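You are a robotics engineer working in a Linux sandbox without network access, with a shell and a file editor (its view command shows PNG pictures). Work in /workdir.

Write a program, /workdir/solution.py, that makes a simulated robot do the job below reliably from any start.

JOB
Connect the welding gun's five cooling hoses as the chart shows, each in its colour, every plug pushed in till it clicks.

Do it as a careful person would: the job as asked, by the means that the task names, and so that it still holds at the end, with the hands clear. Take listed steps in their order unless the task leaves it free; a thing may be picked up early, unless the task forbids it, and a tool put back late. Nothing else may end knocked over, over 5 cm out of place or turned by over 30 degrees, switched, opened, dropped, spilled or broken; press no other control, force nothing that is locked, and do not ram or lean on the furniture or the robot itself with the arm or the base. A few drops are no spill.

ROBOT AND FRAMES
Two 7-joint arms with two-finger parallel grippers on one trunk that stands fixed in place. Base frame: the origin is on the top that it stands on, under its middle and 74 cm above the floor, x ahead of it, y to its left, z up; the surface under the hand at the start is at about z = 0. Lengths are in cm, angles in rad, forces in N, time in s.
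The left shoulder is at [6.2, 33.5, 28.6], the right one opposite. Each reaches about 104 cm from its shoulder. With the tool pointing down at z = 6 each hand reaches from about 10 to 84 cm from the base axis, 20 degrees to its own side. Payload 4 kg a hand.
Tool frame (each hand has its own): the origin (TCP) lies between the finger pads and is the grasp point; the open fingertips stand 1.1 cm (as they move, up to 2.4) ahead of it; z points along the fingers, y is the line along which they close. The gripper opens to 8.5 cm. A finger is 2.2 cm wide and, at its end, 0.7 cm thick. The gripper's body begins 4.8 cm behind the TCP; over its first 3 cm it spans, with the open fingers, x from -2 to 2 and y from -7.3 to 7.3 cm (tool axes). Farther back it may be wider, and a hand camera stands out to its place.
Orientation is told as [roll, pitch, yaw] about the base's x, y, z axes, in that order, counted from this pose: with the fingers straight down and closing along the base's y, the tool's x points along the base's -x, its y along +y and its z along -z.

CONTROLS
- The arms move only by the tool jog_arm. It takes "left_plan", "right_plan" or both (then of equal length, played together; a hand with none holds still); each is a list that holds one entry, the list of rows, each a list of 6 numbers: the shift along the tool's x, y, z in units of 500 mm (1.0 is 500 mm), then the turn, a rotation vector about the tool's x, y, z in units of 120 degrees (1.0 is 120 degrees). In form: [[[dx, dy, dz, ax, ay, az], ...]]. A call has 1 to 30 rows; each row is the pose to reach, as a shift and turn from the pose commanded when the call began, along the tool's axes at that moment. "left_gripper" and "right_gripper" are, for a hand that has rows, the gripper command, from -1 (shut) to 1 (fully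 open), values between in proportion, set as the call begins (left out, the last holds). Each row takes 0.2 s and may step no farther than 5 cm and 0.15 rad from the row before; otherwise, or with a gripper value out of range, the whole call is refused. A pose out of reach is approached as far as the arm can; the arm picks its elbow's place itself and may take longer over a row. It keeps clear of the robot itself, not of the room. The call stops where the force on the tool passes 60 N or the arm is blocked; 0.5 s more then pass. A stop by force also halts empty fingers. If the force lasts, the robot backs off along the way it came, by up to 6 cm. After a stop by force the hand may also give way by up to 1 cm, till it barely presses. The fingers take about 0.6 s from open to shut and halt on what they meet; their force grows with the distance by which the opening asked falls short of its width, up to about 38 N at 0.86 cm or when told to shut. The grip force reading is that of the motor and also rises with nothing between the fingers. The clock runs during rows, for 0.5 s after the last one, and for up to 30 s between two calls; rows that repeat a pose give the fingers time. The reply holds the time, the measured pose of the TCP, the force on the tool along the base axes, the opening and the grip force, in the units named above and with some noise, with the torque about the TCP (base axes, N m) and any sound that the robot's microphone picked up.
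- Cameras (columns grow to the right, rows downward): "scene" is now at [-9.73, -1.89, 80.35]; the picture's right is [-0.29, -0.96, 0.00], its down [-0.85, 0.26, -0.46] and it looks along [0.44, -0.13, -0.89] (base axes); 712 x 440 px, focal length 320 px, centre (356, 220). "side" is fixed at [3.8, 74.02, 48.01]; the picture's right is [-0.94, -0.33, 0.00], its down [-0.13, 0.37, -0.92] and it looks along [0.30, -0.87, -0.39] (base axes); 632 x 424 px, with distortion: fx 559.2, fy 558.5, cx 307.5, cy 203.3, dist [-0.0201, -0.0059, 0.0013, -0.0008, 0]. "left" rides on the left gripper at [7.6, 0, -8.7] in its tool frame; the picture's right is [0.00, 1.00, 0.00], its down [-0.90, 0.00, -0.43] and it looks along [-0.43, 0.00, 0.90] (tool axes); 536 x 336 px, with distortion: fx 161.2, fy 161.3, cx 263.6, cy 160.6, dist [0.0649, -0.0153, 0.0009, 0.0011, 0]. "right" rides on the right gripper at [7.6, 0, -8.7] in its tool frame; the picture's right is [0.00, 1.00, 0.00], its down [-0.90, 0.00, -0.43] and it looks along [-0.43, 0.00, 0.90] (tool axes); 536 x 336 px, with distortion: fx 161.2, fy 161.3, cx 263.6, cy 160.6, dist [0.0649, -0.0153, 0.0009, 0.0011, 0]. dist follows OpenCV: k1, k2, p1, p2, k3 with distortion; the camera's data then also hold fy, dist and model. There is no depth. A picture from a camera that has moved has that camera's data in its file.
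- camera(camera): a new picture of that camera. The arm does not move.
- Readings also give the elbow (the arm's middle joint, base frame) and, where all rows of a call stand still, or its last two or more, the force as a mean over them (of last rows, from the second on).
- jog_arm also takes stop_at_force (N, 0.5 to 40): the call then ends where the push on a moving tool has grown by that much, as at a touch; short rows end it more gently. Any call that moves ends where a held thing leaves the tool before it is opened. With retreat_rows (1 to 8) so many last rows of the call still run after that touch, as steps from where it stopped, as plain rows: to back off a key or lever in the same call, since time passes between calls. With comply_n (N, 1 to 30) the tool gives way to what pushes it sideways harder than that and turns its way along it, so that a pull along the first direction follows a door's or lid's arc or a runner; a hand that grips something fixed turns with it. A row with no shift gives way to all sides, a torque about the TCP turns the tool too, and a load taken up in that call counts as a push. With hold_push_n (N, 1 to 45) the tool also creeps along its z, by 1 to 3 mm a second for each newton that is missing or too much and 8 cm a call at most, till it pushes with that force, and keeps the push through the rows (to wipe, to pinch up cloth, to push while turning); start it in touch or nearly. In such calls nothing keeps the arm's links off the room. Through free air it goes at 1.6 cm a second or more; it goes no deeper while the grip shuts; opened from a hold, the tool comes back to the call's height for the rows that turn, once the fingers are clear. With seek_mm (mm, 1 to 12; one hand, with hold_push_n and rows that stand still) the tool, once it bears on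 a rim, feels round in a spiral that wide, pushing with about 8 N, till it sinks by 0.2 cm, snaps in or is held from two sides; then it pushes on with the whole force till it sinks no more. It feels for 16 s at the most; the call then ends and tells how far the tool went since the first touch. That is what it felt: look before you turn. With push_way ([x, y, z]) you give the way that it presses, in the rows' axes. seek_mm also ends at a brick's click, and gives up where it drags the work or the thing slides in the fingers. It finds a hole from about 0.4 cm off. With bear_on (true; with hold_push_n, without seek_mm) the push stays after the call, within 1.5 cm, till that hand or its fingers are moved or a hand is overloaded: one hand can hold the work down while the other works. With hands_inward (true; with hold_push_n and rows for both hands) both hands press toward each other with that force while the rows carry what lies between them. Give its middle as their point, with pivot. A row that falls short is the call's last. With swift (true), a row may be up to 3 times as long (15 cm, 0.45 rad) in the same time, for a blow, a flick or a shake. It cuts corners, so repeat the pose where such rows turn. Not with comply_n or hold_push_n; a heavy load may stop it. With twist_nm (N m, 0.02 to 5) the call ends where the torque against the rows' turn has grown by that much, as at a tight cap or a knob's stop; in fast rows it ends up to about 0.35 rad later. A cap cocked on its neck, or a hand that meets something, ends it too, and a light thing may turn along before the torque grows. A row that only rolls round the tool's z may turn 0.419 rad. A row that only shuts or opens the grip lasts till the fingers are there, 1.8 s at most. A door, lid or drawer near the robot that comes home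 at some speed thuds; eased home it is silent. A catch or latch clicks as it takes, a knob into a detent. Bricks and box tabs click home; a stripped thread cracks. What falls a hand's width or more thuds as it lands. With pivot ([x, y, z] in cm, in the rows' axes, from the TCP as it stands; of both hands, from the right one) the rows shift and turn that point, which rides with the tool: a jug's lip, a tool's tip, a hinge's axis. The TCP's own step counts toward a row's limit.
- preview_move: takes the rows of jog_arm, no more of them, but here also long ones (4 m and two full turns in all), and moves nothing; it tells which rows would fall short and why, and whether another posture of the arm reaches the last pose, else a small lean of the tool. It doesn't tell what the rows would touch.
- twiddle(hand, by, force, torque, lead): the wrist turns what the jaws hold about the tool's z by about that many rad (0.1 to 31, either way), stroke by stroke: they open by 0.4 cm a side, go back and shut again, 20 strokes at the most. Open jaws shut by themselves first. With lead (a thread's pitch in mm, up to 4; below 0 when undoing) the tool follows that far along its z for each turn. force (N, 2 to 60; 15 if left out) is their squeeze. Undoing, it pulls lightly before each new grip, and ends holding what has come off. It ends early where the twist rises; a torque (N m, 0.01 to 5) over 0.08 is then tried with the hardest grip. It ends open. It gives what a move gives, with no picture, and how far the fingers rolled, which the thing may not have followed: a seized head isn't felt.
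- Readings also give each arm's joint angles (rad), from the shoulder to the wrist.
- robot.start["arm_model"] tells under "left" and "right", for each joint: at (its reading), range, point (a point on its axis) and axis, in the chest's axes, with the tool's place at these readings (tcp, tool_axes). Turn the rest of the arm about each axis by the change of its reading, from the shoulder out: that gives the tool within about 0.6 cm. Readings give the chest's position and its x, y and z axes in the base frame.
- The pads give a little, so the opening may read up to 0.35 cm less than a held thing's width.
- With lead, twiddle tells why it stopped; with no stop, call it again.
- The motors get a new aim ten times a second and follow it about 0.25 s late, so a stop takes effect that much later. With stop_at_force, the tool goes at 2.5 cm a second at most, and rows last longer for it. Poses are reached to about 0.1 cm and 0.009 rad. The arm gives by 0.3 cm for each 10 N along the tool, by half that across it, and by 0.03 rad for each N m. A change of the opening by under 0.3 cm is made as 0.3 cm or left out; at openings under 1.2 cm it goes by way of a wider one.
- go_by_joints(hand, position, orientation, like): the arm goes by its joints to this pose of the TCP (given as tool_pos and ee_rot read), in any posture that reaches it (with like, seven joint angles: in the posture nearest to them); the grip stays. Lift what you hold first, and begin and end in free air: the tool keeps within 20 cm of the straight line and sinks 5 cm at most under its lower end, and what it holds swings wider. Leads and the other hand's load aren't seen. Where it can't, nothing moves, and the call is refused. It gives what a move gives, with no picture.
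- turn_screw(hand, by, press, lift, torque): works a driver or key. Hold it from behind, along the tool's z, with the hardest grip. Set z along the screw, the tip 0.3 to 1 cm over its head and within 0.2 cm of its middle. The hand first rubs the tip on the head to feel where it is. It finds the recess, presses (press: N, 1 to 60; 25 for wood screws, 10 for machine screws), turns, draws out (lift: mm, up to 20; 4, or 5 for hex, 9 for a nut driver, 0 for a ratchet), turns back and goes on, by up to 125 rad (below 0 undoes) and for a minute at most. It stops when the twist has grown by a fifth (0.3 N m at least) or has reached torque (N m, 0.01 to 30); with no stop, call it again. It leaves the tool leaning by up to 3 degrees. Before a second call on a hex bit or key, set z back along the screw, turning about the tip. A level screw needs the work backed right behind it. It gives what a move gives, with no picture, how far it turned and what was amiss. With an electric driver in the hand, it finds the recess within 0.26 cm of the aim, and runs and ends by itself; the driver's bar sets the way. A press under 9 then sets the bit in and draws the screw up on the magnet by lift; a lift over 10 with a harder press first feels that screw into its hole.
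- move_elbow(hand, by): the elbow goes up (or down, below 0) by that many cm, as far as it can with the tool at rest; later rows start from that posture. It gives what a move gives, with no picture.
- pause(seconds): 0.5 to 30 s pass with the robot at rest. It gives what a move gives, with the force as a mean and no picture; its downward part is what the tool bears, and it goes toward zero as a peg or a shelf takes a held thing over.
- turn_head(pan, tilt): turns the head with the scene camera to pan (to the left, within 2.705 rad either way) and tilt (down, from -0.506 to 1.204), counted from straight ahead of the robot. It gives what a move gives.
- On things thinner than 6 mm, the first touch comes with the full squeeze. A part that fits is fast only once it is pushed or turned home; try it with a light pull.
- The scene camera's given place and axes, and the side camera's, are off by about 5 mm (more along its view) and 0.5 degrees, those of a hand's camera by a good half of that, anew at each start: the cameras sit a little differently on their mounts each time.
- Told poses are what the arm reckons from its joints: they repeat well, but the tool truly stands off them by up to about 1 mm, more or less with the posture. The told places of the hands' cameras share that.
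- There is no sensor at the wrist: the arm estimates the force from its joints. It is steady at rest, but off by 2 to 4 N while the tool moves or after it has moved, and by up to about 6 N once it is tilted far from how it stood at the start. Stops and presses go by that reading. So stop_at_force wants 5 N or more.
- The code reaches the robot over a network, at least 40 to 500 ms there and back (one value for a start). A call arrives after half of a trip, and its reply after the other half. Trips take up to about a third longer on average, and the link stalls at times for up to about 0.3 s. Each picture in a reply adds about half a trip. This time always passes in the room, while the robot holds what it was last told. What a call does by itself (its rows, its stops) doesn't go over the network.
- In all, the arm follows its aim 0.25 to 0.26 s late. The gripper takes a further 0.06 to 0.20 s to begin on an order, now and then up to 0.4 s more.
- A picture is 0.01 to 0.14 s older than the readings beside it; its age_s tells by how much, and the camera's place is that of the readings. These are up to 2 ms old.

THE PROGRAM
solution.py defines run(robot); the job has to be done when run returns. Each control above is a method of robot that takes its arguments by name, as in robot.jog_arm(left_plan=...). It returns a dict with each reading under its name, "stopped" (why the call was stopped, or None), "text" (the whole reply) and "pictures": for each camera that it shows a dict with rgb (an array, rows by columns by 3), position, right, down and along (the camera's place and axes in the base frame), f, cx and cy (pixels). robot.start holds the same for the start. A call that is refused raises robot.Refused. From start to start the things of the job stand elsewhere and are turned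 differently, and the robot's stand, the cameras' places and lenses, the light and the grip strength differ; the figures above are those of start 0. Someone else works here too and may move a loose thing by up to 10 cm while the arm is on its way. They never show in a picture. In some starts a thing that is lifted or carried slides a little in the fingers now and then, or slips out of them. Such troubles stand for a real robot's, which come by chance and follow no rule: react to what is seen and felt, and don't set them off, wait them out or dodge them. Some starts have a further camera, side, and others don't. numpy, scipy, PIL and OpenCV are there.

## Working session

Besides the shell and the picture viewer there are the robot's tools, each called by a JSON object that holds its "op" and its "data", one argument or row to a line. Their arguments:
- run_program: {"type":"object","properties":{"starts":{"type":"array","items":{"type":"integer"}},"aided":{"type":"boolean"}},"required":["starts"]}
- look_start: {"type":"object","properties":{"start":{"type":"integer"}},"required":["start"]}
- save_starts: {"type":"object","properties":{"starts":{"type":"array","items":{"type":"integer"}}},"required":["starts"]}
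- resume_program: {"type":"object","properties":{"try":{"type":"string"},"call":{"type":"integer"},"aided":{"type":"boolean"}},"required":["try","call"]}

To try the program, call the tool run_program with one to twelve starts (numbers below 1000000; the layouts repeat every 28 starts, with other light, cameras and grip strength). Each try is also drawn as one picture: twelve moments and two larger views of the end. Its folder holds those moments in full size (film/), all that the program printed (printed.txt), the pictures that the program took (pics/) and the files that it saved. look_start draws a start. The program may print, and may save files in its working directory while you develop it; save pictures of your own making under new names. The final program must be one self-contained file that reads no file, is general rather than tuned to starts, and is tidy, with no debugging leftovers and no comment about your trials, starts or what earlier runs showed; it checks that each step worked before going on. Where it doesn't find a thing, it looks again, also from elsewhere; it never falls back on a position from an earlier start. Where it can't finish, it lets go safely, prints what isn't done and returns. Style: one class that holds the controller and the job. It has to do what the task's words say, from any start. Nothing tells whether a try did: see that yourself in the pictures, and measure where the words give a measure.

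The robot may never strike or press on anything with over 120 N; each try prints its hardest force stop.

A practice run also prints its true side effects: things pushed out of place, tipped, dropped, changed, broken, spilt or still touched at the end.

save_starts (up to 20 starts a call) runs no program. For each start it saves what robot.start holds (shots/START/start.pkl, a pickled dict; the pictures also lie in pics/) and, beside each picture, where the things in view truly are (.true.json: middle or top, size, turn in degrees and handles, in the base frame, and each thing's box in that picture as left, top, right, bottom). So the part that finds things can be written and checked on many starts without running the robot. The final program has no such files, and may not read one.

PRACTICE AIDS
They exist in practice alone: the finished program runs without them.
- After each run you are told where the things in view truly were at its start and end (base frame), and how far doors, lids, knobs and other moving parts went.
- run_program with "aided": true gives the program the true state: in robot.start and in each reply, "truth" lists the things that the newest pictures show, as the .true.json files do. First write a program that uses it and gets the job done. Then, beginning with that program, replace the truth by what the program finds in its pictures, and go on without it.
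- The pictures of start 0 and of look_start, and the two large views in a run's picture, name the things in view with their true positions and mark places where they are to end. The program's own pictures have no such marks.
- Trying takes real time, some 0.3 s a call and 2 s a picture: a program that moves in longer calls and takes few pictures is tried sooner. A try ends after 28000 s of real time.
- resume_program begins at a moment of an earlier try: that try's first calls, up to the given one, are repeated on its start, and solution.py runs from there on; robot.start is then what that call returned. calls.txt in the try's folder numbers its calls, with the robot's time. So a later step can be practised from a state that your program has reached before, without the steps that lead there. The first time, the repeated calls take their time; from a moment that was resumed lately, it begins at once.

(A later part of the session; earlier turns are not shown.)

```bash
cd /workdir; for s in 0 3 6; do echo "#### $s"; grep -v '^  ' runs/011_start$s/log.txt | cut -c1-260; done
```

```text
#### 0
== survey0 t=47 view7 r0.97[-16.1, 9.3, 0.8] r0.95[-33.7, 6.0, 0.9] r0.95[-16.0, -48.7, 0.9] r0.95[-24.0, -51.2, 0.8] b0.96[-21.3, 5.8, 0.8] b0.96[-12.2, -48.4, 0.9] b0.96[-4.6, -2.0, 0.8] b0.95[-22.3, -41.2, 0.9] y0.95[-7.6, -9.5, 0.9] y0.92[-3.4, -43.3, 0.9]
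PLAN connectG right [ -3.37 -43.08   0.67] [-1.49  0.17  0.24] cost 5.7 
aim view 15 moved [0.01 0.08 0.01] err [-0.03  0.06  0.13] cost 5.6
grip view 16 prior [0.33 2.41] 0.299 seen [0.34 2.63] 0.309 true [0.25 2.6 ] 0.337 
push G True True
== survey1 t=108 view19 r0.97[-16.1, 9.3, 0.8] r0.95[-33.7, 6.0, 0.9] r0.95[-16.0, -48.8, 0.9] r0.94[-24.0, -51.2, 0.8] b0.96[-21.3, 5.8, 0.8] b0.96[-12.2, -48.4, 0.9] b0.95[-22.3, -41.2, 0.9] b0.95[-4.6, -2.0, 0.8] G y0.93[-14.2, -8.2, 1.0]
PLAN connectF right [-14.44  -8.43   0.51] [ 1.08 -0.04  0.16] cost 5.1 
aim view 27 moved [-0.12 -0.08  0.01] err [-0.12 -0.01 -0.02] cost 5.6
grip view 28 prior [0.28 1.9 ] 0.153 seen [0.75 1.92] 0.158 true [1.21 2.22] -2.415 
push F True True
== survey2 t=165 view31 r0.97[-16.1, 9.3, 0.8] r0.96[-33.7, 6.0, 0.9] r0.95[-16.0, -48.7, 0.9] r0.95[-24.0, -51.2, 0.8] b0.96[-21.3, 5.8, 0.8] b0.96[-4.6, -2.0, 0.9] b0.96[-12.2, -48.4, 0.9] b0.95[-22.3, -41.2, 0.9] F G
PLAN connectJ right [-12.18 -48.16   0.26] [-1.73  0.14  0.  ] cost 0.4 
aim view 39 moved [ 0.03 -0.01  0.  ] err [0.09 0.04 0.06] cost 0.4
grip view 40 prior [0.29 1.84] 0.148 seen [0.4  1.88] 0.132 true [0.3 1.9] 0.155 
push J True True
elbow right [-0.817, 0.225, -1.049, 1.916, 0.166, 1.264, -0.297] -> [-0.613, 0.168, -0.785, 1.918, 0.098, 1.253, -0.213] 2.1 None
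== survey3 t=228 view43 r0.97[-16.1, 9.3, 0.8] r0.95[-15.9, -48.7, 0.8] r0.95[-33.7, 6.1, 0.9] r0.95[-24.0, -51.2, 0.8] J b0.96[-21.3, 5.8, 0.8] b0.96[-6.6, -5.8, 0.8] b0.95[-22.3, -41.2, 0.8] F G
PLAN connectD left [-6.72 -5.9   0.38] [0.94 0.26 0.  ] cost 0.2 
aim view 51 moved [-0.04 -0.11  0.01] err [ 0.01 -0.03  0.02] cost 0.2
grip view 52 prior [0.33 2.04] 0.305 seen [0.38 2.07] 0.243 true [0.32 2.1 ] 0.262 
push D False False
push D False False
push D False False
push D False False
push D True True
elbow right [-0.991, 0.538, -1.552, 1.908, 0.464, 1.389, -0.709] -> [-0.826, 0.243, -1.079, 1.911, 0.187, 1.269, -0.319] 2.3 None
== survey4 t=309 view55 r0.97[-16.1, 9.3, 0.8] r0.95[-33.7, 6.0, 0.9] r0.95[-24.0, -51.2, 0.8] r0.95[-16.0, -48.7, 0.9] D J b0.95[-21.3, 5.8, 0.8] b0.95[-22.3, -41.2, 0.9] F G
PLAN connectB left [-16.13   9.17   0.47] [1.55 0.34 0.  ] cost 0.2 
aim view 63 moved [-0.   -0.08  0.01] err [-0.   -0.02  0.03] cost 0.2
grip view 64 prior [0.28 2.14] 0.298 seen [0.29 2.05] 0.335 true [0.28 2.1 ] 0.341 
push B True True
elbow right [-0.927, 0.836, -1.82, 1.911, 0.668, 1.59, -1.059] -> [-0.71, 0.195, -0.908, 1.915, 0.129, 1.258, -0.253] 3.2 None
== survey5 t=372 view67 B r0.96[-33.7, 6.0, 0.9] r0.95[-15.1, -47.2, 0.8] r0.95[-24.0, -51.2, 0.8] D J b0.96[-21.3, 5.8, 0.8] b0.95[-22.3, -41.2, 0.9] F G
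PLAN connectK right [-15.24 -47.01   0.41] [-1.13  0.16 -0.08] cost 2.2 
aim view 75 moved [-0.02  0.05  0.01] err [0.07 0.1  0.05] cost 2.2
grip view 76 prior [0.29 1.98] 0.150 seen [0.33 2.11] 0.145 true [0.31 2.11] 0.197 
push K True True
elbow right [-0.974, 0.668, -1.676, 1.909, 0.56, 1.464, -0.873] -> [-0.834, 0.246, -1.086, 1.911, 0.183, 1.267, -0.325] 2.5 None
== survey6 t=434 view79 B K r0.96[-33.7, 6.0, 0.9] r0.95[-24.0, -51.1, 0.8] D J b0.96[-21.3, 5.8, 0.8] b0.95[-22.3, -41.2, 0.9] F G
PLAN connectE right [-22.28 -41.02   0.57] [-1.58  0.44  0.  ] cost -0.4 
aim view 87 moved [-0.05  0.    0.01] err [0.   0.14 0.07] cost 1.7
grip view 88 prior [0.27 2.25] 0.454 seen [0.36 2.28] 0.426 true [0.3  2.31] 0.450 
push E False False
push E False False
push E True True
== survey7 t=503 view91 B K r0.95[-33.7, 6.0, 0.9] r0.95[-24.0, -51.2, 0.9] D E J b0.95[-28.6, 12.2, 0.8] F G
PLAN connectC right [-28.58  11.98   0.4 ] [1.78 0.27 0.  ] cost 2.0 
aim view 99 moved [-0.1  -0.11  0.01] err [-0.09 -0.05 -0.  ] cost 2.0
grip view 100 prior [0.28 2.09] 0.302 seen [0.35 2.15] 0.199 true [0.29 2.11] 0.265 
push C True True
elbow left [1.033, 0.333, 0.59, 1.689, -0.253, 1.318, -0.382] -> [1.033, 0.333, 0.59, 1.691, -0.253, 1.316, -0.382] 1.3 None
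== survey8 t=563 view103 B K r0.96[-33.7, 6.0, 1.0] r0.95[-24.0, -51.2, 0.8] C D E J F G
PLAN connectH left [-24.07 -51.     0.42] [-1.41  0.3   0.  ] cost 1.7 
aim view 111 moved [-0.1  -0.07  0.01] err [-0.04 -0.03  0.03] cost 3.7
grip view 112 prior [0.37 2.  ] 0.298 seen [0.37 2.  ] 0.298 true [0.39 2.07] 0.297 SAME
push H True True
elbow left [1.208, 0.38, 0.853, 1.695, -0.349, 1.353, -0.265] -> [1.091, 0.347, 0.679, 1.691, -0.288, 1.33, -0.335] 1.6 None
elbow right [-0.497, 0.15, -0.648, 1.92, 0.07, 1.253, -0.178] -> [-0.497, 0.15, -0.648, 1.92, 0.07, 1.253, -0.178] 0.9 None
== survey9 t=621 view115 B H K r0.96[-36.9, 5.4, 1.0] C D E J F G
PLAN connectA right [-36.86   5.2    0.39] [1.94 0.24 0.  ] cost 2.1 
aim view 123 moved [-0.14 -0.04  0.01] err [ 0.02 -0.01  0.16] cost 2.1
grip view 124 prior [0.22 1.85] 0.297 seen [0.29 2.14] 0.206 true [0.17 2.15] 0.216 
push A True True
elbow left [1.101, 0.351, 0.698, 1.688, -0.295, 1.339, -0.332] -> [0.92, 0.321, 0.44, 1.681, -0.216, 1.314, -0.424] 1.8 None
== survey10 t=685 view127 A B H K C D E J F G
#### 3
== survey0 t=46 view7 r0.97[-16.3, 3.5, 0.8] r0.96[-27.7, 9.4, 0.8] r0.95[-13.2, -54.5, 0.8] r0.94[-25.5, -48.6, 0.9] b0.97[-9.9, 4.4, 0.8] b0.96[-24.7, -57.5, 0.8] b0.95[-19.9, -10.8, 0.8] b0.95[-12.2, -42.6, 0.9] y0.96[-5.2, -5.8, 0.8] y0.95[-6.7, -39.8, 0.8
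PLAN connectG right [ -6.66 -39.55   0.25] [-1.61  0.12  0.  ] cost 1.1 
aim view 15 moved [-0.04  0.04  0.  ] err [-0.03  0.06  0.04] cost 1.1
grip view 16 prior [0.31 1.8 ] 0.153 seen [0.45 1.89] 0.100 true [0.39 1.86] 0.110 
push G True True
== survey1 t=117 view19 r0.96[-16.3, 3.5, 0.8] r0.96[-27.7, 9.4, 0.8] r0.95[-13.2, -54.5, 0.9] r0.94[-25.5, -48.6, 0.9] b0.97[-10.0, 4.4, 0.8] b0.96[-24.7, -57.5, 0.8] b0.95[-19.9, -10.8, 0.8] b0.94[-12.2, -42.6, 0.9] G y0.96[-10.7, -7.6, 1.3]
PLAN shiftF left [-14.48 -15.11   1.49] [1.25 0.   0.  ] cost 4.9 ('spot', array([-12.93, -15.27,   0.57]), array([0.89, 0.16, 0.  ]))
== survey2 t=165 view27 r0.96[-16.3, 3.8, 0.8] r0.96[-27.7, 9.4, 0.8] r0.96[-13.2, -54.3, 0.8] r0.95[-25.6, -48.6, 0.9] b0.97[-10.2, 4.0, 0.8] b0.97[-24.8, -57.5, 0.8] b0.95[-19.9, -10.8, 0.8] b0.93[-12.2, -43.0, 0.9] G y0.93[-24.5, -10.2, 1.0]
PLAN shiftF left [-22.97 -14.23   0.59] [-1.09  0.    0.  ] cost 4.7 ('spot', array([-28.25, -23.74,   0.6 ]), array([ 0.24, -0.18,  0.  ]))
elbow left [1.066, 0.288, 0.742, 1.775, -0.248, 1.304, -0.246] -> [0.792, 0.253, 0.377, 1.766, -0.157, 1.279, -0.361] 2.8 None
== survey3 t=218 view35 r0.96[-16.3, 3.7, 0.7] r0.96[-27.8, 9.3, 0.7] r0.95[-13.2, -54.3, 0.9] r0.94[-25.5, -48.7, 0.9] b0.97[-10.2, 4.0, 0.8] b0.96[-24.7, -57.5, 0.9] b0.95[-19.9, -10.8, 0.8] b0.94[-12.2, -43.0, 0.9] G y0.94[-33.2, -22.0, 1.1]
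PLAN connectF right [-33.09 -22.01   0.62] [2.74 0.32 0.  ] cost 2.0 
aim view 43 moved [-0.06 -0.1   0.01] err [-0.09 -0.1   0.  ] cost 2.0
grip view 44 prior [0.17 1.98] 0.600 seen [0.18 2.15] 0.580 true [0.67 2.53] -2.027 
push F True True
GLIDE FAILED {'left': [23.05, -3.93, 21.2, 1.5, 0.1, 0.0], 'right': [31.87, -30.85, 22.71, -1.5, -0.11, -0.13]}
elbow right [1.126, 0.168, 1.049, 1.948, -0.164, 1.265, -0.012] -> [1.129, 0.168, 1.049, 1.946, -0.162, 1.265, -0.017] 2.1 None
== survey4 t=305 view47 r0.97[-16.3, 3.7, 0.8] r0.96[-27.8, 9.3, 0.8] r0.96[-13.2, -54.3, 0.9] r0.94[-25.5, -48.7, 1.0] b0.97[-10.2, 4.0, 0.8] b0.97[-24.7, -57.5, 0.9] b0.95[-19.9, -10.8, 0.8] b0.94[-12.1, -43.0, 0.9] F G
PLAN connectD left [-10.23   3.83   0.4 ] [1.51 0.27 0.  ] cost 0.2 
aim view 55 moved [-0.08 -0.08  0.01] err [-0.05 -0.06 -0.  ] cost 0.2
grip view 56 prior [0.32 2.12] 0.302 seen [0.45 2.21] 0.269 true [0.45 2.19] 0.306 
push D True True
== survey5 t=374 view59 r0.96[-16.3, 3.8, 0.8] r0.96[-27.8, 9.3, 0.8] r0.95[-13.2, -54.3, 0.9] r0.94[-25.5, -48.7, 1.0] D b0.96[-24.8, -57.5, 0.8] b0.95[-19.9, -10.8, 0.8] b0.90[-12.4, -42.5, 0.9] F G
PLAN shiftJ right [-17.6  -35.38   0.1 ] [-0.93  0.    0.  ] cost 3.0 ('spot', array([-16.64, -34.29,   0.49]), array([-0.78,  0.08,  0.  ]))
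elbow left [1.121, 0.297, 0.815, 1.778, -0.265, 1.311, -0.223] -> [0.869, 0.257, 0.475, 1.768, -0.176, 1.285, -0.337] 2.9 None
== survey6 t=421 view67 r0.96[-16.3, 3.7, 0.8] r0.96[-27.8, 9.3, 0.8] r0.96[-13.2, -54.3, 0.9] r0.94[-25.5, -48.7, 0.9] D b0.96[-24.7, -57.5, 0.9] b0.95[-19.9, -10.8, 0.8] b0.94[-11.4, -41.4, 0.9] F G
PLAN connectJ right [-11.48 -41.25   0.39] [-0.9  0.2  0. ] cost 1.3 
aim view 75 moved [-0.07  0.05  0.  ] err [ 0.01 -0.05  0.02] cost 1.4
grip view 76 prior [0.31 1.91] 0.298 seen [0.39 2.  ] 0.271 true [0.39 2.  ] 0.302 
push J True True
== survey7 t=487 view79 r0.96[-16.3, 3.8, 0.8] r0.96[-27.8, 9.3, 0.8] r0.95[-13.2, -54.3, 0.8] r0.94[-25.5, -48.7, 1.0] D J b0.96[-24.8, -57.5, 0.9] b0.95[-19.9, -10.8, 0.8] F G
PLAN connectB left [-16.31   3.55   0.4 ] [1.6  0.28 0.  ] cost 0.2 
aim view 87 moved [-0.04 -0.06  0.01] err [-0.03 -0.01 -0.03] cost 0.2
grip view 88 prior [0.32 2.1 ] 0.298 seen [0.46 2.18] 0.274 true [0.44 2.07] 0.297 
push B True True
elbow right [-0.682, 0.276, -1.115, 1.894, 0.194, 1.265, -0.503] -> [-0.567, 0.223, -0.948, 1.895, 0.136, 1.255, -0.431] 2.6 None
== survey8 t=561 view91 B r0.96[-27.8, 9.3, 0.7] r0.94[-13.3, -50.5, 0.8] r0.94[-25.5, -48.7, 0.9] D J b0.96[-24.8, -57.5, 0.9] b0.95[-19.9, -10.8, 0.8] F G
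PLAN connectK right [-13.37 -50.28   0.26] [-1.13  0.13  0.  ] cost 1.2 
aim view 99 moved [-0.1  0.1  0. ] err [-0.1   0.07  0.05] cost 1.2
grip view 100 prior [0.31 1.84] 0.148 seen [0.49 1.94] 0.107 true [0.4  1.94] 0.147 
push K True True
elbow right [-0.808, 0.464, -1.436, 1.885, 0.379, 1.339, -0.756] -> [-0.452, 0.194, -0.794, 1.894, 0.094, 1.257, -0.38] 3.4 None
== survey9 t=631 view103 B K r0.96[-27.8, 9.3, 0.7] r0.94[-25.5, -48.7, 0.9] D J b0.96[-24.8, -57.5, 0.9] b0.95[-19.9, -10.8, 0.8] F G
PLAN connectE left [-24.73 -57.38   0.38] [-1.69  0.25  0.  ] cost 0.6 
aim view 111 moved [-0.02  0.04  0.  ] err [0.06 0.01 0.08] cost 2.6
grip view 112 prior [0.38 1.89] 0.301 seen [0.38 1.99] 0.251 true [0.44 1.97] 0.264 
push E True True
elbow left [1.028, 0.284, 0.693, 1.77, -0.241, 1.306, -0.262] -> [1.028, 0.284, 0.693, 1.772, -0.241, 1.306, -0.264] 2.3 None
elbow right [-0.7, 0.302, -1.162, 1.89, 0.223, 1.276, -0.541] -> [-0.632, 0.257, -1.045, 1.892, 0.175, 1.264, -0.476] 1.3 None
== survey10 t=707 view115 B K r0.94[-25.6, -48.7, 0.9] r0.90[-29.3, 9.2, 0.9] D E J b0.91[-27.5, 7.5, 0.7] F G
PLAN connectC left [-27.45   7.01   1.05] [1.47 0.54 0.24] cost 27.0 
aim view 123 moved [-0.07  0.06  0.02] err [ 0.04  0.08 -0.2 ] cost 30.0
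grip view 124 prior [0.09 2.73] 0.446 seen [0.24 2.69] 0.443 true [0.33 2.59] 0.396 
push C False False
push C False False
push C False False
push C False False
push C False False
push C False False
push C False False
push C False False
push C False False
grip view 127 prior [0.09 2.73] 0.446 seen [0.24 2.44] 0.200 true [0.28 2.36] 0.188 
push C True True
elbow right [-0.75, 0.846, -1.813, 1.887, 0.672, 1.588, -1.21] -> [-0.581, 0.23, -0.967, 1.89, 0.143, 1.265, -0.442] 4.1 None
== survey11 t=849 view130 B K r0.96[-29.0, 9.3, 0.8] r0.95[-25.6, -48.7, 0.9] C D E J F G
PLAN connectH left [-25.56 -48.53   0.4 ] [-1.54  0.27  0.  ] cost 1.0 
aim view 138 moved [-0.01  0.03  0.01] err [ 0.04 -0.05  0.09] cost 3.0
grip view 139 prior [0.3  1.98] 0.298 seen [0.3  1.98] 0.298 true [0.22 2.03] 0.253 SAME
push H True True
elbow left [1.11, 0.297, 0.803, 1.777, -0.272, 1.309, -0.213] -> [0.949, 0.267, 0.585, 1.772, -0.213, 1.292, -0.29] 3.0 None
elbow right [-0.721, 0.319, -1.197, 1.888, 0.241, 1.283, -0.564] -> [-0.175, 0.15, -0.457, 1.902, 0.028, 1.251, -0.293] 2.6 None
== survey12 t=922 view142 B H K r0.96[-31.5, 7.9, 0.8] C D E J F G
PLAN connectA right [-31.46   7.75   0.54] [1.72 0.41 0.  ] cost 3.5 
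aim view 150 moved [-0.1  -0.11  0.01] err [-0.01 -0.06  0.  ] cost 3.5
grip view 151 prior [0.22 2.2 ] 0.448 seen [0.37 2.27] 0.398 true [0.27 2.2 ] 0.366 
push A True True
== survey13 t=992 view154 A B H K C D E J F G
#### 6
elbow right [0.75, 0.12, 0.6, 1.937, -0.101, 1.25, -0.106] -> [0.754, 0.12, 0.599, 1.937, -0.098, 1.25, -0.113] 1.8 None
== survey0 t=49 view7 r0.96[-16.9, 7.9, 0.8] r0.95[-28.4, 7.2, 0.8] r0.94[-17.8, -50.1, 0.8] r0.94[-25.6, -50.4, 0.9] b0.96[-10.2, -48.7, 0.8] b0.95[-14.1, -1.9, 0.8] b0.94[-21.0, 3.6, 0.8] b0.83[-28.4, -42.5, 1.0] y0.96[-9.7, 4.9, 0.8] y0.94[-5.1, -28.8, 0.8]
PLAN connectF left [-9.69  4.7   0.42] [1.72 0.3  0.  ] cost 0.5 
aim view 15 moved [ 0.03 -0.11  0.  ] err [ 0.02 -0.08 -0.02] cost 0.5
grip view 16 prior [0.35 2.09] 0.297 seen [0.54 2.05] 0.299 true [0.56 2.07] 0.300 
push F True True
elbow right [0.909, 0.134, 0.784, 1.937, -0.122, 1.262, -0.072] -> [0.911, 0.133, 0.784, 1.937, -0.12, 1.26, -0.077] 1.8 None
== survey1 t=112 view19 r0.96[-16.9, 7.8, 0.7] r0.95[-28.5, 7.3, 0.8] r0.95[-25.6, -50.4, 0.9] r0.92[-18.8, -50.1, 0.9] b0.96[-10.3, -48.8, 0.8] b0.94[-14.1, -2.0, 0.8] b0.94[-21.0, 3.6, 0.8] b0.83[-28.4, -42.5, 1.1] F y0.93[-17.1, -48.2, 0.8]
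PLAN connectG right [-17.04 -48.01   1.06] [-1.51  0.55 -0.24] cost 22.6 
aim view 27 moved [-0.07 -0.06  0.02] err [-0.02  0.05  0.03] cost 22.8
grip view 28 prior [0.3  2.73] 0.450 seen [0.4  2.94] 0.417 true [0.33 2.78] 0.325 
TROUBLE the plug has slid too far in the fingers
elbow right [0.967, 0.136, 0.846, 1.946, -0.129, 1.251, -0.066] -> [0.97, 0.136, 0.846, 1.944, -0.127, 1.251, -0.073] 1.8 None
== survey2 t=176 view32 r0.96[-16.9, 7.7, 0.8] r0.95[-28.4, 7.2, 0.8] r0.95[-18.6, -50.2, 0.8] r0.94[-25.6, -50.4, 0.9] b0.96[-10.3, -48.8, 0.8] b0.95[-21.0, 3.6, 0.8] b0.95[-14.1, -1.9, 0.8] b0.83[-28.4, -42.5, 1.0] F y0.93[-5.9, -48.4, 0.9]
PLAN connectG right [ -5.95 -48.3    0.39] [-0.93  0.27  0.  ] cost 0.2 
aim view 40 moved [-0.04  0.04  0.01] err [-0.02  0.04  0.08] cost 0.2
grip view 41 prior [0.3  1.96] 0.299 seen [0.34 2.06] 0.286 true [0.34 2.03] 0.258 
push G True True
elbow right [0.997, 0.143, 0.885, 1.943, -0.136, 1.26, -0.058] -> [0.998, 0.143, 0.885, 1.943, -0.134, 1.258, -0.061] 1.8 None
== survey3 t=241 view44 r0.96[-16.9, 7.7, 0.8] r0.95[-28.4, 7.2, 0.8] r0.95[-25.6, -50.4, 0.9] r0.95[-18.6, -50.2, 0.9] b0.96[-10.3, -48.8, 0.9] b0.95[-21.0, 3.6, 0.8] b0.95[-14.1, -2.0, 0.9] b0.82[-28.4, -42.6, 1.0] F G
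PLAN connectJ right [-10.29 -48.66   0.42] [-1.48  0.3   0.  ] cost 0.3 
aim view 52 moved [ 0.01 -0.01  0.  ] err [-0.01  0.01  0.06] cost 0.3
grip view 53 prior [0.29 1.98] 0.301 seen [0.32 2.05] 0.287 true [0.34 2.  ] 0.302 
push J True True
elbow right [0.768, 0.129, 0.623, 1.934, -0.108, 1.257, -0.105] -> [0.771, 0.127, 0.621, 1.934, -0.106, 1.257, -0.11] 1.8 None
== survey4 t=307 view56 r0.96[-16.9, 7.7, 0.8] r0.95[-28.4, 7.2, 0.8] r0.95[-18.6, -50.2, 0.9] r0.95[-25.6, -50.4, 0.9] J b0.94[-21.0, 3.5, 0.8] b0.92[-14.9, -5.0, 0.9] b0.82[-28.4, -42.5, 1.0] F G
PLAN connectD left [-14.99  -5.25   0.71] [1.25 0.21 0.24] cost 6.2 
aim view 64 moved [ 0.02 -0.11 -0.  ] err [ 0.07 -0.04  0.  ] cost 6.2
grip view 65 prior [0.32 2.28] 0.305 seen [0.34 2.3 ] 0.243 true [0.37 2.29] 0.224 
push D True True
== survey5 t=370 view68 r0.96[-16.9, 7.7, 0.7] r0.95[-25.6, -50.4, 0.9] r0.94[-28.5, 7.3, 0.8] r0.94[-18.6, -50.2, 0.8] D J b0.94[-21.0, 3.6, 0.8] b0.83[-28.4, -42.6, 1.0] F G
PLAN connectB left [-16.92   7.54   0.4 ] [1.54 0.28 0.  ] cost 0.3 
aim view 76 moved [ 0.01 -0.11  0.01] err [-0.02 -0.03 -0.06] cost 0.2
grip view 77 prior [0.29 2.1 ] 0.304 seen [0.39 2.05] 0.276 true [0.39 2.09] 0.298 
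push B True True
elbow right [-0.81, 0.459, -1.429, 1.888, 0.377, 1.33, -0.744] -> [-0.38, 0.182, -0.705, 1.895, 0.075, 1.251, -0.347] 3.1 None
== survey6 t=439 view80 B r0.95[-28.4, 7.2, 0.8] r0.94[-18.0, -48.5, 0.8] r0.94[-25.6, -50.4, 0.9] D J b0.94[-21.0, 3.5, 0.9] b0.83[-28.4, -42.6, 0.9] F G
PLAN connectK right [-18.12 -48.32   0.39] [-1.15  0.15 -0.08] cost 2.8 
aim view 88 moved [-0.06  0.02  0.01] err [-0.05  0.05 -0.02] cost 2.9
grip view 89 prior [0.24 2.04] 0.155 seen [0.35 2.14] 0.136 true [0.3  2.04] 0.152 
push K True True
elbow right [-0.714, 0.304, -1.173, 1.89, 0.223, 1.274, -0.538] -> [-0.646, 0.262, -1.065, 1.89, 0.18, 1.265, -0.48] 2.1 None
== survey7 t=505 view92 B K r0.95[-28.4, 7.2, 0.8] r0.94[-25.6, -50.4, 0.9] D J b0.94[-21.0, 3.6, 0.8] b0.83[-28.4, -42.5, 1.0] F G
PLAN connectC left [-21.02   3.38   0.55] [1.35 0.42 0.  ] cost 0.8 
aim view 100 moved [ 0.01 -0.03  0.  ] err [-0.   -0.06  0.  ] cost 0.8
grip view 101 prior [0.31 2.29] 0.449 seen [0.42 2.25] 0.442 true [0.4  2.27] 0.449 
push C True False
elbow right [-0.754, 0.843, -1.801, 1.89, 0.672, 1.574, -1.201] -> [-0.586, 0.237, -0.974, 1.894, 0.147, 1.255, -0.443] 3.5 None
== survey8 t=575 view104 B K r0.95[-23.5, 7.6, 0.8] r0.93[-26.2, -48.6, 0.9] C(0.45) D J b0.84[-29.1, -40.4, 0.9] F G
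PLAN connectC left [-1.97 -8.6   3.93] [0.  0.3 0. ] cost 0.2 
aim view 111 moved [0. 0. 0.] err [0.03 0.05 0.02] cost 0.2
grip view 112 prior [0.29 1.89] 0.304 seen [0.25 1.94] 0.284 true [0.27 1.95] 0.300 
push C True True
elbow right [-0.771, 0.806, -1.78, 1.894, 0.648, 1.546, -1.168] -> [-0.543, 0.218, -0.909, 1.895, 0.124, 1.257, -0.415] 3.6 None
== survey9 t=640 view115 B K r0.95[-22.8, 7.7, 0.8] r0.95[-26.9, -48.6, 1.0] C D J b0.82[-29.0, -40.3, 1.0] F G
PLAN connectE left [-28.9  -40.08   0.86] [-2.    0.35  0.24] cost 26.2 
aim view 123 moved [-0.05 -0.08  0.01] err [-0.01  0.08  0.2 ] cost 24.6
grip view 124 prior [0.24 2.63] 0.599 seen [0.44 2.91] 0.174 true [0.4  2.79] 0.257 
TROUBLE the plug has slid too far in the fingers
GLIDE FAILED {'left': [25.47, -21.53, 1.02, -1.63, 0.6, 0.0]}
elbow right [-0.78, 0.389, -1.332, 1.888, 0.312, 1.304, -0.66] -> [-0.271, 0.161, -0.574, 1.901, 0.051, 1.25, -0.323] 3.2 None
== survey10 t=711 view128 B K r0.97[-13.1, 7.1, 0.8] r0.94[-18.8, -48.7, 0.8] C D J b0.81[-22.9, -41.2, 0.9] F G
PLAN connectE left [-22.9  -41.08   1.03] [-1.55  0.53  0.24] cost 29.2 
aim view 136 moved [ 0.03 -0.07  0.  ] err [-0.03 -0.05  0.12] cost 29.4
grip view 137 prior [0.04 2.59] 0.603 seen [0.14 2.85] 0.429 true [0.12 2.85] 0.512 
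TROUBLE the plug has slid too far in the fingers
elbow right [-0.557, 0.223, -0.93, 1.89, 0.131, 1.262, -0.417] -> [-0.222, 0.155, -0.513, 1.899, 0.04, 1.253, -0.302] 2.6 None
== survey11 t=778 view141 B K r0.96[-11.8, 5.4, 0.8] r0.94[-20.9, -50.9, 0.8] C D J b0.90[-20.3, -42.3, 1.0] F G
PLAN connectE right [-20.44 -42.07   0.66] [-1.37  0.17 -0.24] cost 6.2 
aim view 149 moved [-0.05 -0.01 -0.  ] err [ 0.11  0.14 -0.07] cost 6.2
grip view 150 prior [0.34 2.18] 0.302 seen [0.46 2.26] 0.282 true [0.43 2.22] 0.258 
push E True True
elbow left [1.016, 0.278, 0.674, 1.773, -0.234, 1.299, -0.271] -> [1.016, 0.278, 0.674, 1.775, -0.234, 1.299, -0.271] 1.8 None
== survey12 t=838 view153 B K r0.96[-11.5, 13.0, 0.9] r0.94[-18.7, -39.3, 0.9] C D E J F G
PLAN connectH right [-18.63 -39.13   0.38] [-1.77  0.21  0.  ] cost -1.2 
aim view 161 moved [-0.01 -0.03  0.01] err [0.06 0.12 0.03] cost 0.9
grip view 162 prior [0.27 1.88] 0.301 seen [0.44 2.05] 0.267 true [0.35 1.96] 0.302 
push H True True
== survey13 t=904 view165 B H K r0.97[-16.9, 12.2, 0.8] C D E J F G
PLAN connectA left [-16.98  11.94   0.6 ] [1.31 0.34 0.08] cost 1.7 
aim view 173 moved [ 0.03 -0.09  0.01] err [-0.02 -0.01  0.01] cost 1.7
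grip view 174 prior [0.3  2.27] 0.300 seen [0.34 2.3 ] 0.322 true [0.29 2.26] 0.305 
push A True True
elbow right [-0.773, 0.799, -1.77, 1.892, 0.644, 1.541, -1.152] -> [-0.438, 0.188, -0.771, 1.899, 0.087, 1.25, -0.365] 3.9 None
== survey14 t=973 view177 A B H K C D E J F G
```

View /workdir/runs/011_start0/film.png

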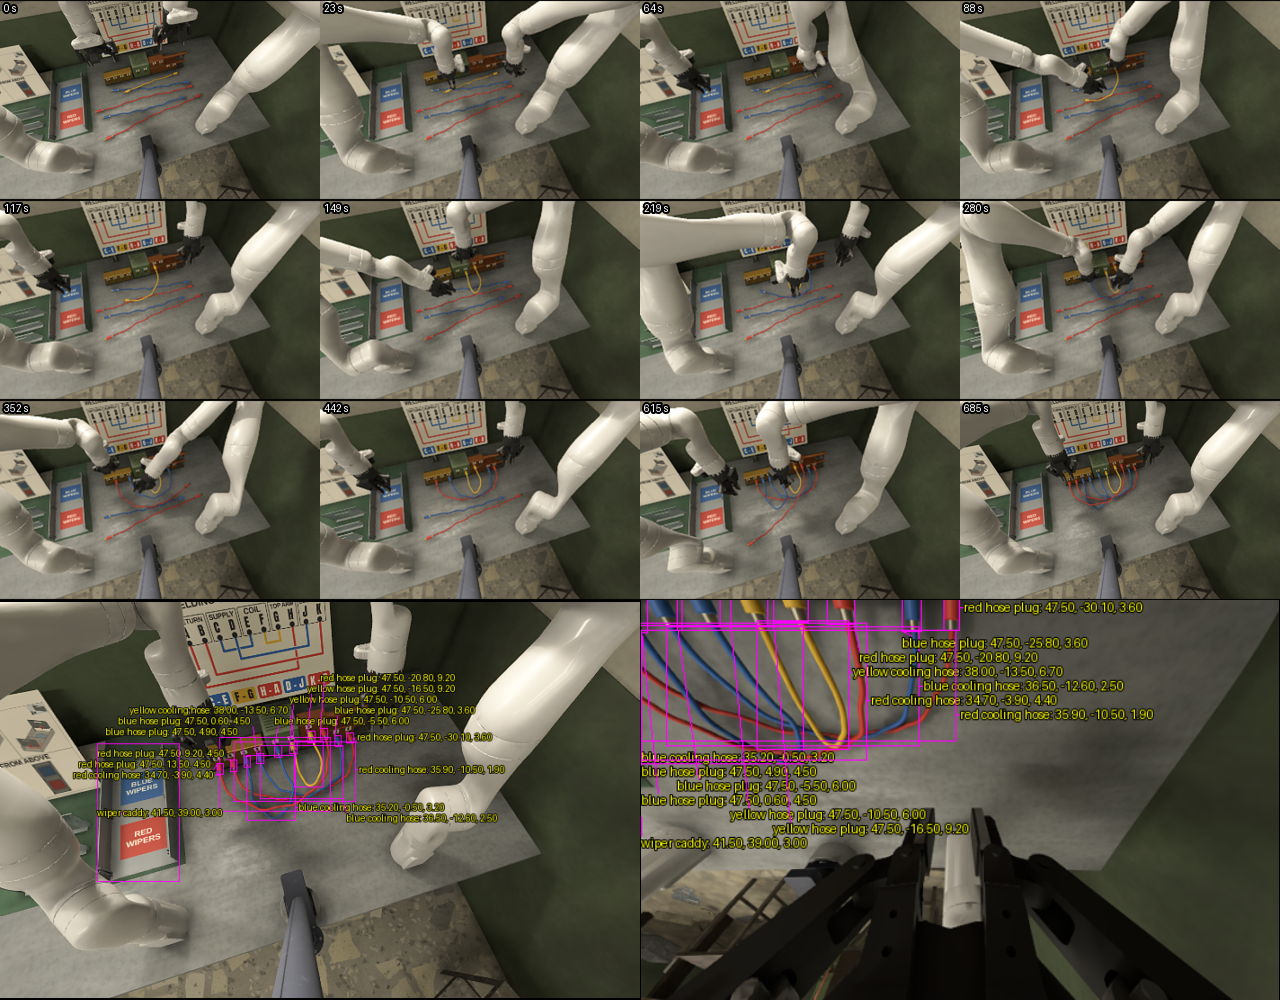

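```bash
cd /workdir; grep -v '^  ' runs/011_start5/log.txt | grep -v '^elbow' | cut -c1-250 | head -110
```

```text
GLIDE FAILED {'left': [19.58, -13.92, 21.2, 1.37, 0.1, 0.0], 'right': [21.92, -40.83, 22.71, -1.5, -0.29, -0.25]}
GLIDE FAILED {'left': [19.58, -13.92, 21.2, 1.37, 0.1, 0.0]}
UNWIND left
time_s: 71.4
left_tool_pos: [39.39, 26.7, 28.38]
left_ee_rot: [-0.002, -0.001, -3.136]
left_wrist_force: [0.7, -1.7, 0.9]
left_torque: [0.29, -0.04, -0.05]
left_finger_gap: 2.44
left_grip_force: 0.0
left_joint angles: [0.316, 0.106, 0.148, 1.826, -0.016, 1.213, -0.169]
left_elbow: [10.47, 32.08, 70.41]
right_tool_pos: [21.01, -22.31, 17.71]
right_ee_rot: [-0.126, -0.173, -2.019]
right_wrist_force: [-0.7, -1.8, -0.7]
right_torque: [0.12, -0.1, 0.2]
right_finger_gap: 2.44
right_grip_force: 0.0
right_joint angles: [0.394, 0.08, -0.195, 2.295, -0.009, 0.981, 0.525]
right_elbow: [9.2, -32.32, 70.49
== survey0 t=97 view13 r0.96[-12.9, -54.8, 0.9] r0.96[-5.2, 2.7, 0.8] r0.96[-22.0, 8.7, 1.1] r0.95[-21.4, -49.2, 1.0] b0.93[-19.1, -47.0, 0.9] b0.93[-19.5, -0.1, 1.1] b0.95[-2.8, -10.6, 0.8]!lone y0.96[-11.1, 0.5, 0.8] y0.95[-13.1, -33.3, 0.9] !MISS 
PLAN connectF right [-11.07   0.26   0.31] [1.59 0.19 0.  ] cost 1.1 
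aim view 21 moved [-0.03 -0.19  0.01] err [-0.06 -0.19 -0.01] cost 1.1
grip view 22 prior [0.29 2.01] 0.145 seen [0.48 2.1 ] 0.172 true [0.5  2.06] 0.145 
push F True True
== survey1 t=169 view25 r0.96[-5.2, 2.7, 0.9] r0.96[-12.9, -54.8, 0.9] r0.95[-22.0, 8.7, 1.0] r0.94[-22.1, -49.2, 1.0] b0.95[-2.9, -10.6, 0.9] b0.57[-0.8, -53.0, 1.2]!4.6 b0.89[-19.9, -0.2, 0.8]!lone F y0.88[-18.6, -48.3, 1.0] !MISS b[-20.2, -47.1, 0
PLAN connectG left [-18.59 -48.1    0.76] [-1.64  0.38 -0.16] cost 8.4 
aim view 33 moved [-0.05  0.03  0.01] err [0.   0.05 0.19] cost 8.4
GLIDE FAILED {'left': [19.87, -39.55, 0.6, -1.63, 0.23, -0.16]}
TROUBLE something is in the way of the fingers
== survey2 t=212 view35 r0.96[-5.2, 2.7, 0.8] r0.96[-12.9, -54.8, 0.9] r0.95[-21.9, 8.7, 1.0] r0.94[-22.1, -49.2, 1.0] b0.88[-19.8, -0.2, 0.8] b0.55[-21.1, -35.5, 1.2]!11.8 b0.95[-2.9, -10.6, 0.8]!lone F y0.88[-18.6, -48.2, 0.9] !MISS b[-0.4, -57.5, 
PLAN shiftG right [-16.87 -37.63   0.85] [ 1.23 -0.6   0.  ] cost 7.8 ('spot', array([-16.51, -37.49,   1.09]), array([ 1.38, -0.68,  0.  ]))
== survey3 t=262 view43 r0.96[-5.2, 2.7, 0.9] r0.96[-12.9, -54.8, 0.9] r0.95[-22.0, 8.6, 1.0] r0.94[-22.1, -49.2, 1.0] b0.96[-2.9, -10.6, 0.9] b0.89[-19.9, -0.2, 0.9] b0.58[-2.9, -17.2, 2.0]!6.7 b0.55[-20.9, -35.7, 1.1]!11.5 F y0.89[-18.6, -48.0, 0.9
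PLAN shiftG right [-17.18 -37.34   1.07] [ 1.25 -0.6   0.  ] cost 7.6 ('spot', array([-16.82, -37.25,   1.1 ]), array([ 1.41, -0.69,  0.  ]))
== survey4 t=315 view51 r0.96[-5.2, 2.7, 0.8] r0.96[-12.9, -54.8, 1.0] r0.95[-22.0, 8.6, 1.0] r0.94[-22.2, -49.2, 1.0] b0.95[-2.9, -10.6, 0.8] b0.59[-1.1, -54.1, 2.0]!3.7 b0.88[-19.9, -0.2, 0.8]!lone F y0.89[-18.6, -48.0, 1.0] !MISS b[-20.3, -47.2, 0
PLAN shiftG right [-17.19 -37.35   1.12] [ 1.25 -0.6   0.  ] cost 7.7 ('spot', array([-16.83, -37.25,   1.11]), array([ 1.4, -0.7,  0. ]))
== survey5 t=368 view59 r0.96[-5.2, 2.7, 0.9] r0.96[-12.9, -54.8, 0.9] r0.95[-21.9, 8.7, 1.1] r0.94[-22.2, -49.2, 1.0] b0.89[-19.8, -0.2, 0.9] b0.56[-21.2, -35.3, 1.2]!11.9 b0.95[-2.9, -10.5, 0.9]!lone F y0.89[-18.7, -47.9, 0.9] !MISS b[-0.4, -57.5, 
PLAN shiftG left [-17.65 -39.4    0.41] [-1.75  0.    0.  ] cost 7.9 ('spot', array([-16.96, -39.35,   0.51]), array([-1.6,  0.1,  0. ]))
== survey6 t=420 view67 r0.97[-5.2, 2.7, 0.9] r0.96[-12.9, -54.8, 0.9] r0.96[-22.0, 8.7, 1.1] r0.94[-22.2, -49.2, 0.9] b0.96[-2.9, -10.5, 0.9] b0.58[-3.0, -16.7, 2.0]!6.2 b0.89[-19.9, -0.2, 0.8]!lone F y0.88[-18.7, -48.0, 0.9] !MISS b[-20.3, -47.2, 0
PLAN shiftG left [-17.85 -41.22   0.43] [-1.77  0.3   0.  ] cost 8.0 ('spot', array([-16.89, -41.17,   0.81]), array([-1.62,  0.38,  0.  ]))
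== survey7 t=473 view75 r0.97[-5.2, 2.7, 0.9] r0.96[-12.9, -54.8, 0.9] r0.96[-21.9, 8.6, 1.1] r0.94[-22.2, -49.2, 1.0] b0.89[-19.8, -0.2, 0.9] b0.60[-21.3, -35.4, 0.9]!11.9 b0.95[-2.9, -10.6, 0.8]!lone F y0.89[-18.6, -48.0, 0.9] !MISS b[-0.4, -57.5, 
PLAN shiftG left [-17.59 -39.46   0.48] [-1.75  0.    0.  ] cost 7.9 ('spot', array([-16.9, -39.4,   0.5]), array([-1.59,  0.09,  0.  ]))
== survey8 t=524 view83 r0.96[-5.2, 2.7, 0.9] r0.96[-12.9, -54.8, 0.9] r0.96[-22.0, 8.7, 1.0] r0.94[-22.2, -49.2, 1.0] b0.96[-2.9, -10.6, 0.8]!lone b0.89[-19.9, -0.2, 0.8]!lone F y0.89[-18.7, -48.0, 0.9] !MISS b[-20.3, -47.2, 0.8] !MISS b[-0.4, -57.5
PLAN shiftG right [-17.3  -38.55   0.72] [ 1.24 -0.6   0.  ] cost 7.4 ('spot', array([-16.76, -38.46,   1.06]), array([ 1.39, -0.65,  0.  ]))
== survey9 t=576 view91 r0.96[-5.2, 2.7, 0.9] r0.96[-12.9, -54.8, 0.9] r0.96[-22.0, 8.7, 1.0] r0.94[-22.2, -49.2, 1.0] b0.95[-2.9, -10.6, 0.8] b0.59[-1.1, -54.1, 1.9]!3.7 b0.88[-19.8, -0.2, 0.9]!lone F y0.89[-18.7, -48.0, 1.0] !MISS b[-20.4, -47.2, 0
PLAN shiftG right [-17.25 -37.34   1.03] [ 1.25 -0.6   0.  ] cost 7.8 ('spot', array([-16.89, -37.25,   1.1 ]), array([ 1.4 , -0.69,  0.  ]))
== survey10 t=625 view99 r0.96[-5.2, 2.7, 0.9] r0.96[-12.9, -54.8, 0.9] r0.96[-21.9, 8.6, 1.1] r0.94[-22.3, -49.2, 1.0] b0.96[-2.9, -10.6, 0.8]!lone b0.89[-19.9, -0.2, 0.8]!lone F y0.89[-18.8, -47.9, 0.9] !MISS b[-20.4, -47.2, 0.8] !MISS b[-0.4, -57.
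PLAN shiftG left [-17.79 -39.39   0.47] [-1.75  0.    0.  ] cost 7.8 ('spot', array([-16.79, -35.34,   0.5 ]), array([-1.63,  0.09,  0.  ]))
== survey11 t=676 view107 r0.97[-5.2, 2.7, 0.9] r0.96[-12.9, -54.8, 0.9] r0.95[-21.9, 8.7, 1.0] r0.95[-22.4, -49.1, 1.0] b0.94[-20.5, -47.2, 0.8] b0.87[-19.9, -0.2, 0.9] b0.95[-2.9, -10.6, 0.9]!lone F y0.89[-27.1, -42.8, 1.0] !MISS b[-0.4, -57.5, 0.8
PLAN shiftG right [-23.59 -37.33   0.72] [ 0.9 -0.6  0. ] cost 15.5 ('spot', array([-17.87, -36.94,   1.1 ]), array([ 1.9 , -0.69,  0.  ]))
== survey12 t=730 view115 r0.96[-5.2, 2.7, 0.9] r0.96[-12.9, -54.8, 0.9] r0.95[-22.0, 8.6, 1.0] r0.94[-22.3, -49.3, 1.0] b0.95[-2.9, -10.6, 0.8]!pair b0.94[-20.5, -47.2, 0.9] b0.89[-19.8, -0.3, 0.9] b0.60[-22.5, -21.6, 1.1]!21.5!pair F y0.89[-26.7, -
PLAN shiftG right [-23.93 -38.99   0.72] [ 0.88 -0.6   0.  ] cost 16.3 ('spot', array([-18.01, -36.38,   1.09]), array([ 1.69, -0.68,  0.  ]))
GLIDE FAILED {'right': [14.59, -30.48, 0.72, 0.88, -0.6, 0.0]}
TROUBLE something is in the way of the fingers
== survey13 t=774 view124 r0.97[-5.2, 2.7, 0.9] r0.96[-12.9, -54.8, 0.9] r0.96[-21.9, 8.5, 1.1] r0.94[-22.4, -49.4, 1.0] b0.95[-2.9, -10.5, 0.9] b0.94[-20.6, -47.2, 0.8] b0.90[-19.8, -0.4, 0.9] b0.58[-2.9, -17.5, 2.0]!6.9 F y0.88[-26.7, -43.4, 1.0] !
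PLAN shiftG left [-19.12 -33.06   0.76] [0.88 0.   0.  ] cost 16.2 ('spot', array([-13.88, -32.32,   0.48]), array([-0.12, -0.07,  0.  ]))
== survey14 t=823 view132 r0.96[-5.2, 2.7, 0.9] r0.96[-12.9, -54.8, 0.9] r0.95[-21.9, 8.0, 1.1] r0.95[-22.6, -49.8, 1.0] b0.95[-2.9, -10.6, 0.9] b0.95[-20.5, -47.5, 0.9] b0.92[-19.7, -0.6, 1.0] b0.58[-2.9, -17.3, 2.0]!6.7 F y0.90[-26.1, -43.8, 1.0] !
PLAN shiftG left [-18.62 -33.46   1.5 ] [0.89 0.   0.  ] cost 9.8 ('spot', array([-13.42, -32.91,   0.53]), array([-0.14, -0.12,  0.  ]))
GLIDE FAILED {'left': [19.46, 6.93, 21.9, 1.5, 0.02, 0.01], 'right': [19.59, -23.05, 21.2, -1.5, 0.3, -0.22]}
== survey15 t=880 view140 r0.96[-5.2, 2.7, 0.9] r0.96[-12.9, -54.8, 0.9] r0.95[-22.6, -49.8, 1.0] r0.95[-21.9, 8.0, 1.0] b0.95[-2.9, -10.6, 0.9] b0.94[-20.5, -47.4, 0.9] b0.91[-19.7, -0.6, 0.8] b0.59[-0.9, -53.4, 1.4]!4.2 F y0.88[-26.6, -43.3, 1.1]
PLAN shiftG left [-19.89 -34.27   1.84] [0.85 0.   0.  ] cost 9.4 ('spot', array([-15.4 , -32.6 ,   0.55]), array([-0.19, -0.13,  0.  ]))
== survey16 t=931 view148 r0.96[-5.2, 2.7, 0.9] r0.96[-12.9, -54.8, 0.9] r0.95[-22.6, -49.8, 1.0] r0.95[-21.9, 8.0, 1.0] b0.96[-2.9, -10.6, 0.8] b0.95[-20.5, -47.5, 0.9] b0.91[-19.7, -0.6, 1.0] b0.58[-1.1, -54.2, 2.0]!3.6 F y0.88[-26.4, -43.4, 1.1]
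PLAN shiftG left [-18.79 -33.5    2.01] [0.71 0.   0.  ] cost 9.8 ('spot', array([-14.  , -33.16,   0.58]), array([-0.34, -0.17,  0.  ]))
== survey17 t=981 view156 r0.96[-5.2, 2.7, 0.9] r0.96[-12.9, -54.8, 0.9] r0.95[-22.6, -49.8, 1.0] r0.95[-21.9, 8.1, 1.1] b0.94[-20.5, -47.5, 0.8] b0.92[-19.7, -0.6, 0.9] b0.96[-2.9, -10.5, 0.8]!lone F y0.88[-26.4, -43.4, 1.1] !MISS b[-0.4, -57.5, 0.8
PLAN shiftG left [-19.7  -34.53   2.31] [0.84 0.   0.  ] cost 9.4 ('spot', array([-15.35, -32.91,   0.59]), array([-0.21, -0.17,  0.  ]))
== survey18 t=1030 view164 r0.97[-5.2, 2.7, 0.9] r0.96[-12.9, -54.8, 0.9] r0.95[-22.6, -49.8, 0.9] r0.95[-21.9, 8.0, 1.0] b0.95[-20.4, -47.5, 0.9] b0.93[-19.7, -0.6, 0.9] b0.96[-2.9, -10.6, 0.8]!lone F y0.89[-26.9, -42.9, 1.1] !MISS b[-0.4, -57.5, 0.
PLAN shiftG left [-19.92 -34.21   2.33] [0.83 0.   0.  ] cost 9.4 ('spot', array([-15.89, -32.73,   0.54]), array([-0.23, -0.13,  0.  ]))
GLIDE FAILED {'left': [19.46, 6.93, 21.9, 1.5, 0.02, 0.01], 'right': [19.59, -23.05, 21.2, -1.5, 0.3, -0.22]}
== survey19 t=1083 view172 r0.97[-5.2, 2.7, 0.9] r0.96[-12.9, -54.8, 0.9] r0.95[-22.5, -49.8, 1.0] r0.95[-21.9, 8.0, 1.1] b0.95[-2.9, -10.6, 0.8]!pair b0.95[-20.4, -47.5, 0.9] b0.92[-19.7, -0.6, 0.9] b0.59[-21.7, -35.6, 0.9]!12.0!pair F y0.79[-33.1, 
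PLAN shiftG right [-27.06 -30.9    1.17] [ 0.34 -0.6   0.  ] cost 6.5 ('spot', array([-26.75, -28.02,   1.18]), array([-0.15, -0.79,  0.  ]))
== survey20 t=1132 view180 r0.96[-5.2, 2.7, 0.9] r0.96[-12.9, -54.8, 0.9] r0.95[-21.9, 8.0, 1.1] r0.95[-22.5, -49.8, 1.0] b0.96[-2.9, -10.6, 0.8]!pair b0.95[-20.4, -47.5, 0.8] b0.91[-19.7, -0.6, 0.9] b0.57[-22.4, -22.2, 1.1]!21.8!pair F y0.93[-34.4, 
PLAN connectG left [-34.19 -27.51   0.44] [-3.11  0.13  0.  ] cost 2.6 
aim view 188 moved [0.08 0.01 0.01] err [-0.02  0.07  0.03] cost 2.6
grip view 189 prior [0.32 1.86] 0.304 seen [0.32 1.71] 0.297 true [0.32 1.89] 0.260 
push G True False
== survey21 t=1208 view192 r0.97[-5.2, 2.7, 0.9] r0.96[-12.9, -54.8, 0.9] r0.95[-22.6, -49.8, 0.9] r0.95[-21.9, 8.0, 1.0] b0.96[-2.9, -10.6, 0.8] b0.95[-20.4, -47.5, 0.9] b0.93[-19.7, -0.6, 0.9] b0.60[-1.0, -53.6, 1.5]!4.0 F G(0.85)
PLAN connectG right [ -2.46 -30.     8.61] [0.   0.15 0.  ] cost 2.1 
aim view 199 moved [0. 0. 0.] err [-0.14  0.06  0.02] cost 2.1
grip view 200 prior [0.34 1.81] 0.147 seen [0.51 1.95] 0.098 true [0.47 1.96] 0.102 
push G True True
== survey22 t=1277 view203 r0.96[-5.2, 2.7, 0.8] r0.96[-12.9, -54.8, 0.9] r0.95[-21.9, 8.0, 1.0] r0.95[-22.6, -49.8, 1.0] b0.94[-20.5, -47.5, 0.9] b0.91[-19.7, -0.6, 0.9] b0.96[-2.9, -10.6, 0.8]!lone F G !MISS b[-0.4, -57.5, 0.8]
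PLAN connectD right [-19.7   -0.6    0.76] [1.57 0.26 0.24] cost 12.3 
aim view 211 moved [-0.03 -0.1   0.  ] err [ 0.03 -0.06  0.06] cost 11.0
grip view 212 prior [0.08 2.38] 0.304 seen [-0.05  2.45] 0.266 true [0.1  2.39] 0.221 
push D True True
== survey23 t=1349 view215 r0.97[-5.2, 2.7, 0.9] r0.96[-12.9, -54.8, 0.9] r0.96[-21.9, 8.1, 1.1] r0.95[-22.7, -49.9, 0.9] D b0.93[-21.0, -44.6, 0.8] b0.86[-2.9, -10.5, 0.8] b0.57[-1.1, -54.2, 2.0]!3.6 F G
PLAN connectJ left [-21.06 -44.57   0.67] [-1.41  0.17 -0.24] cost 35.7 
aim view 223 moved [-0.07  0.01  0.  ] err [0.02 0.04 0.01] cost 36.4
grip view 224 prior [0.05 2.36] 0.155 seen [0.05 2.36] 0.155 true [0.18 2.31] 0.115 SAME
push J True True
== survey24 t=1421 view227 r0.97[-5.2, 2.7, 0.9] r0.96[-12.9, -54.8, 0.8] r0.95[-25.3, -50.6, 0.8] r0.95[-23.7, 4.5, 1.0] D J b0.86[-2.9, -10.5, 0.8]!pair b0.57[-15.2, -32.5, 0.8]!15.7!pair F G !MISS b[-0.4, -57.5, 0.8]
PLAN connectB left [-5.23  2.52  0.54] [ 1.44  0.29 -0.08] cost 2.0 
aim view 235 moved [ 0.06 -0.08  0.  ] err [-0.05 -0.03  0.07] cost 2.1
grip view 236 prior [0.35 2.15] 0.293 seen [0.3 2.1] 0.274 true [0.24 2.23] 0.293 
push B False False
push B False False
push B True True
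== survey25 t=1494 view239 B r0.95[-25.3, -50.8, 0.8] r0.95[-11.1, -52.3, 0.9] r0.95[-23.7, 4.6, 1.0] D J b0.87[-2.9, -10.5, 0.9]!pair b0.66[-4.8, -12.3, 5.3]!3.6!pair F G !MISS b[-0.4, -57.5, 0.8]
PLAN connectK left [-11.07 -52.14   0.55] [-1.42  0.42  0.  ] cost 6.2 
aim view 247 moved [-0.09  0.02  0.01] err [-0.13  0.06  0.08] cost 6.2
GLIDE FAILED {'left': [28.9, -35.11, 12.0, 0.0, 0.45, -0.1]}
TROUBLE the left hand did not get through
GLIDE FAILED {'left': [19.58, -13.92, 21.2, 1.37, 0.1, 0.0], 'right': [21.92, -40.83, 22.71, -1.5, -0.29, -0.25]}
== survey26 t=1561 view249 B r0.95[-11.1, -52.2, 0.9] r0.95[-24.9, -50.3, 0.9] r0.95[-23.1, 5.4, 1.0] D J b0.86[-2.9, -10.6, 0.8]!lone F G !MISS b[-0.4, -57.5, 0.8]
PLAN connectK left [-11.2  -52.02   0.61] [-1.26  0.48  0.  ] cost 6.1 
aim view 257 moved [-0.05 -0.01  0.01] err [-0.04 -0.05  0.08] cost 6.1
grip view 258 prior [0.35 2.21] 0.448 seen [0.32 2.23] 0.426 true [0.33 2.3 ] 0.413 
push K True True
== survey27 t=1626 view261 B K r0.95[-24.9, -50.4, 0.9] r0.95[-22.7, 5.4, 1.0] D J b0.86[-2.9, -10.5, 0.9]!pair b0.65[-4.8, -12.2, 5.3]!3.6!pair F G !MISS b[-0.4, -57.5, 0.8]
PLAN shiftE right [ -4.79 -12.24   4.11] [2.12 0.   0.  ] cost 30.5 ('spot', array([ -8.8 , -18.24,   0.83]), array([ 2.49, -0.4 ,  0.  ]))
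```

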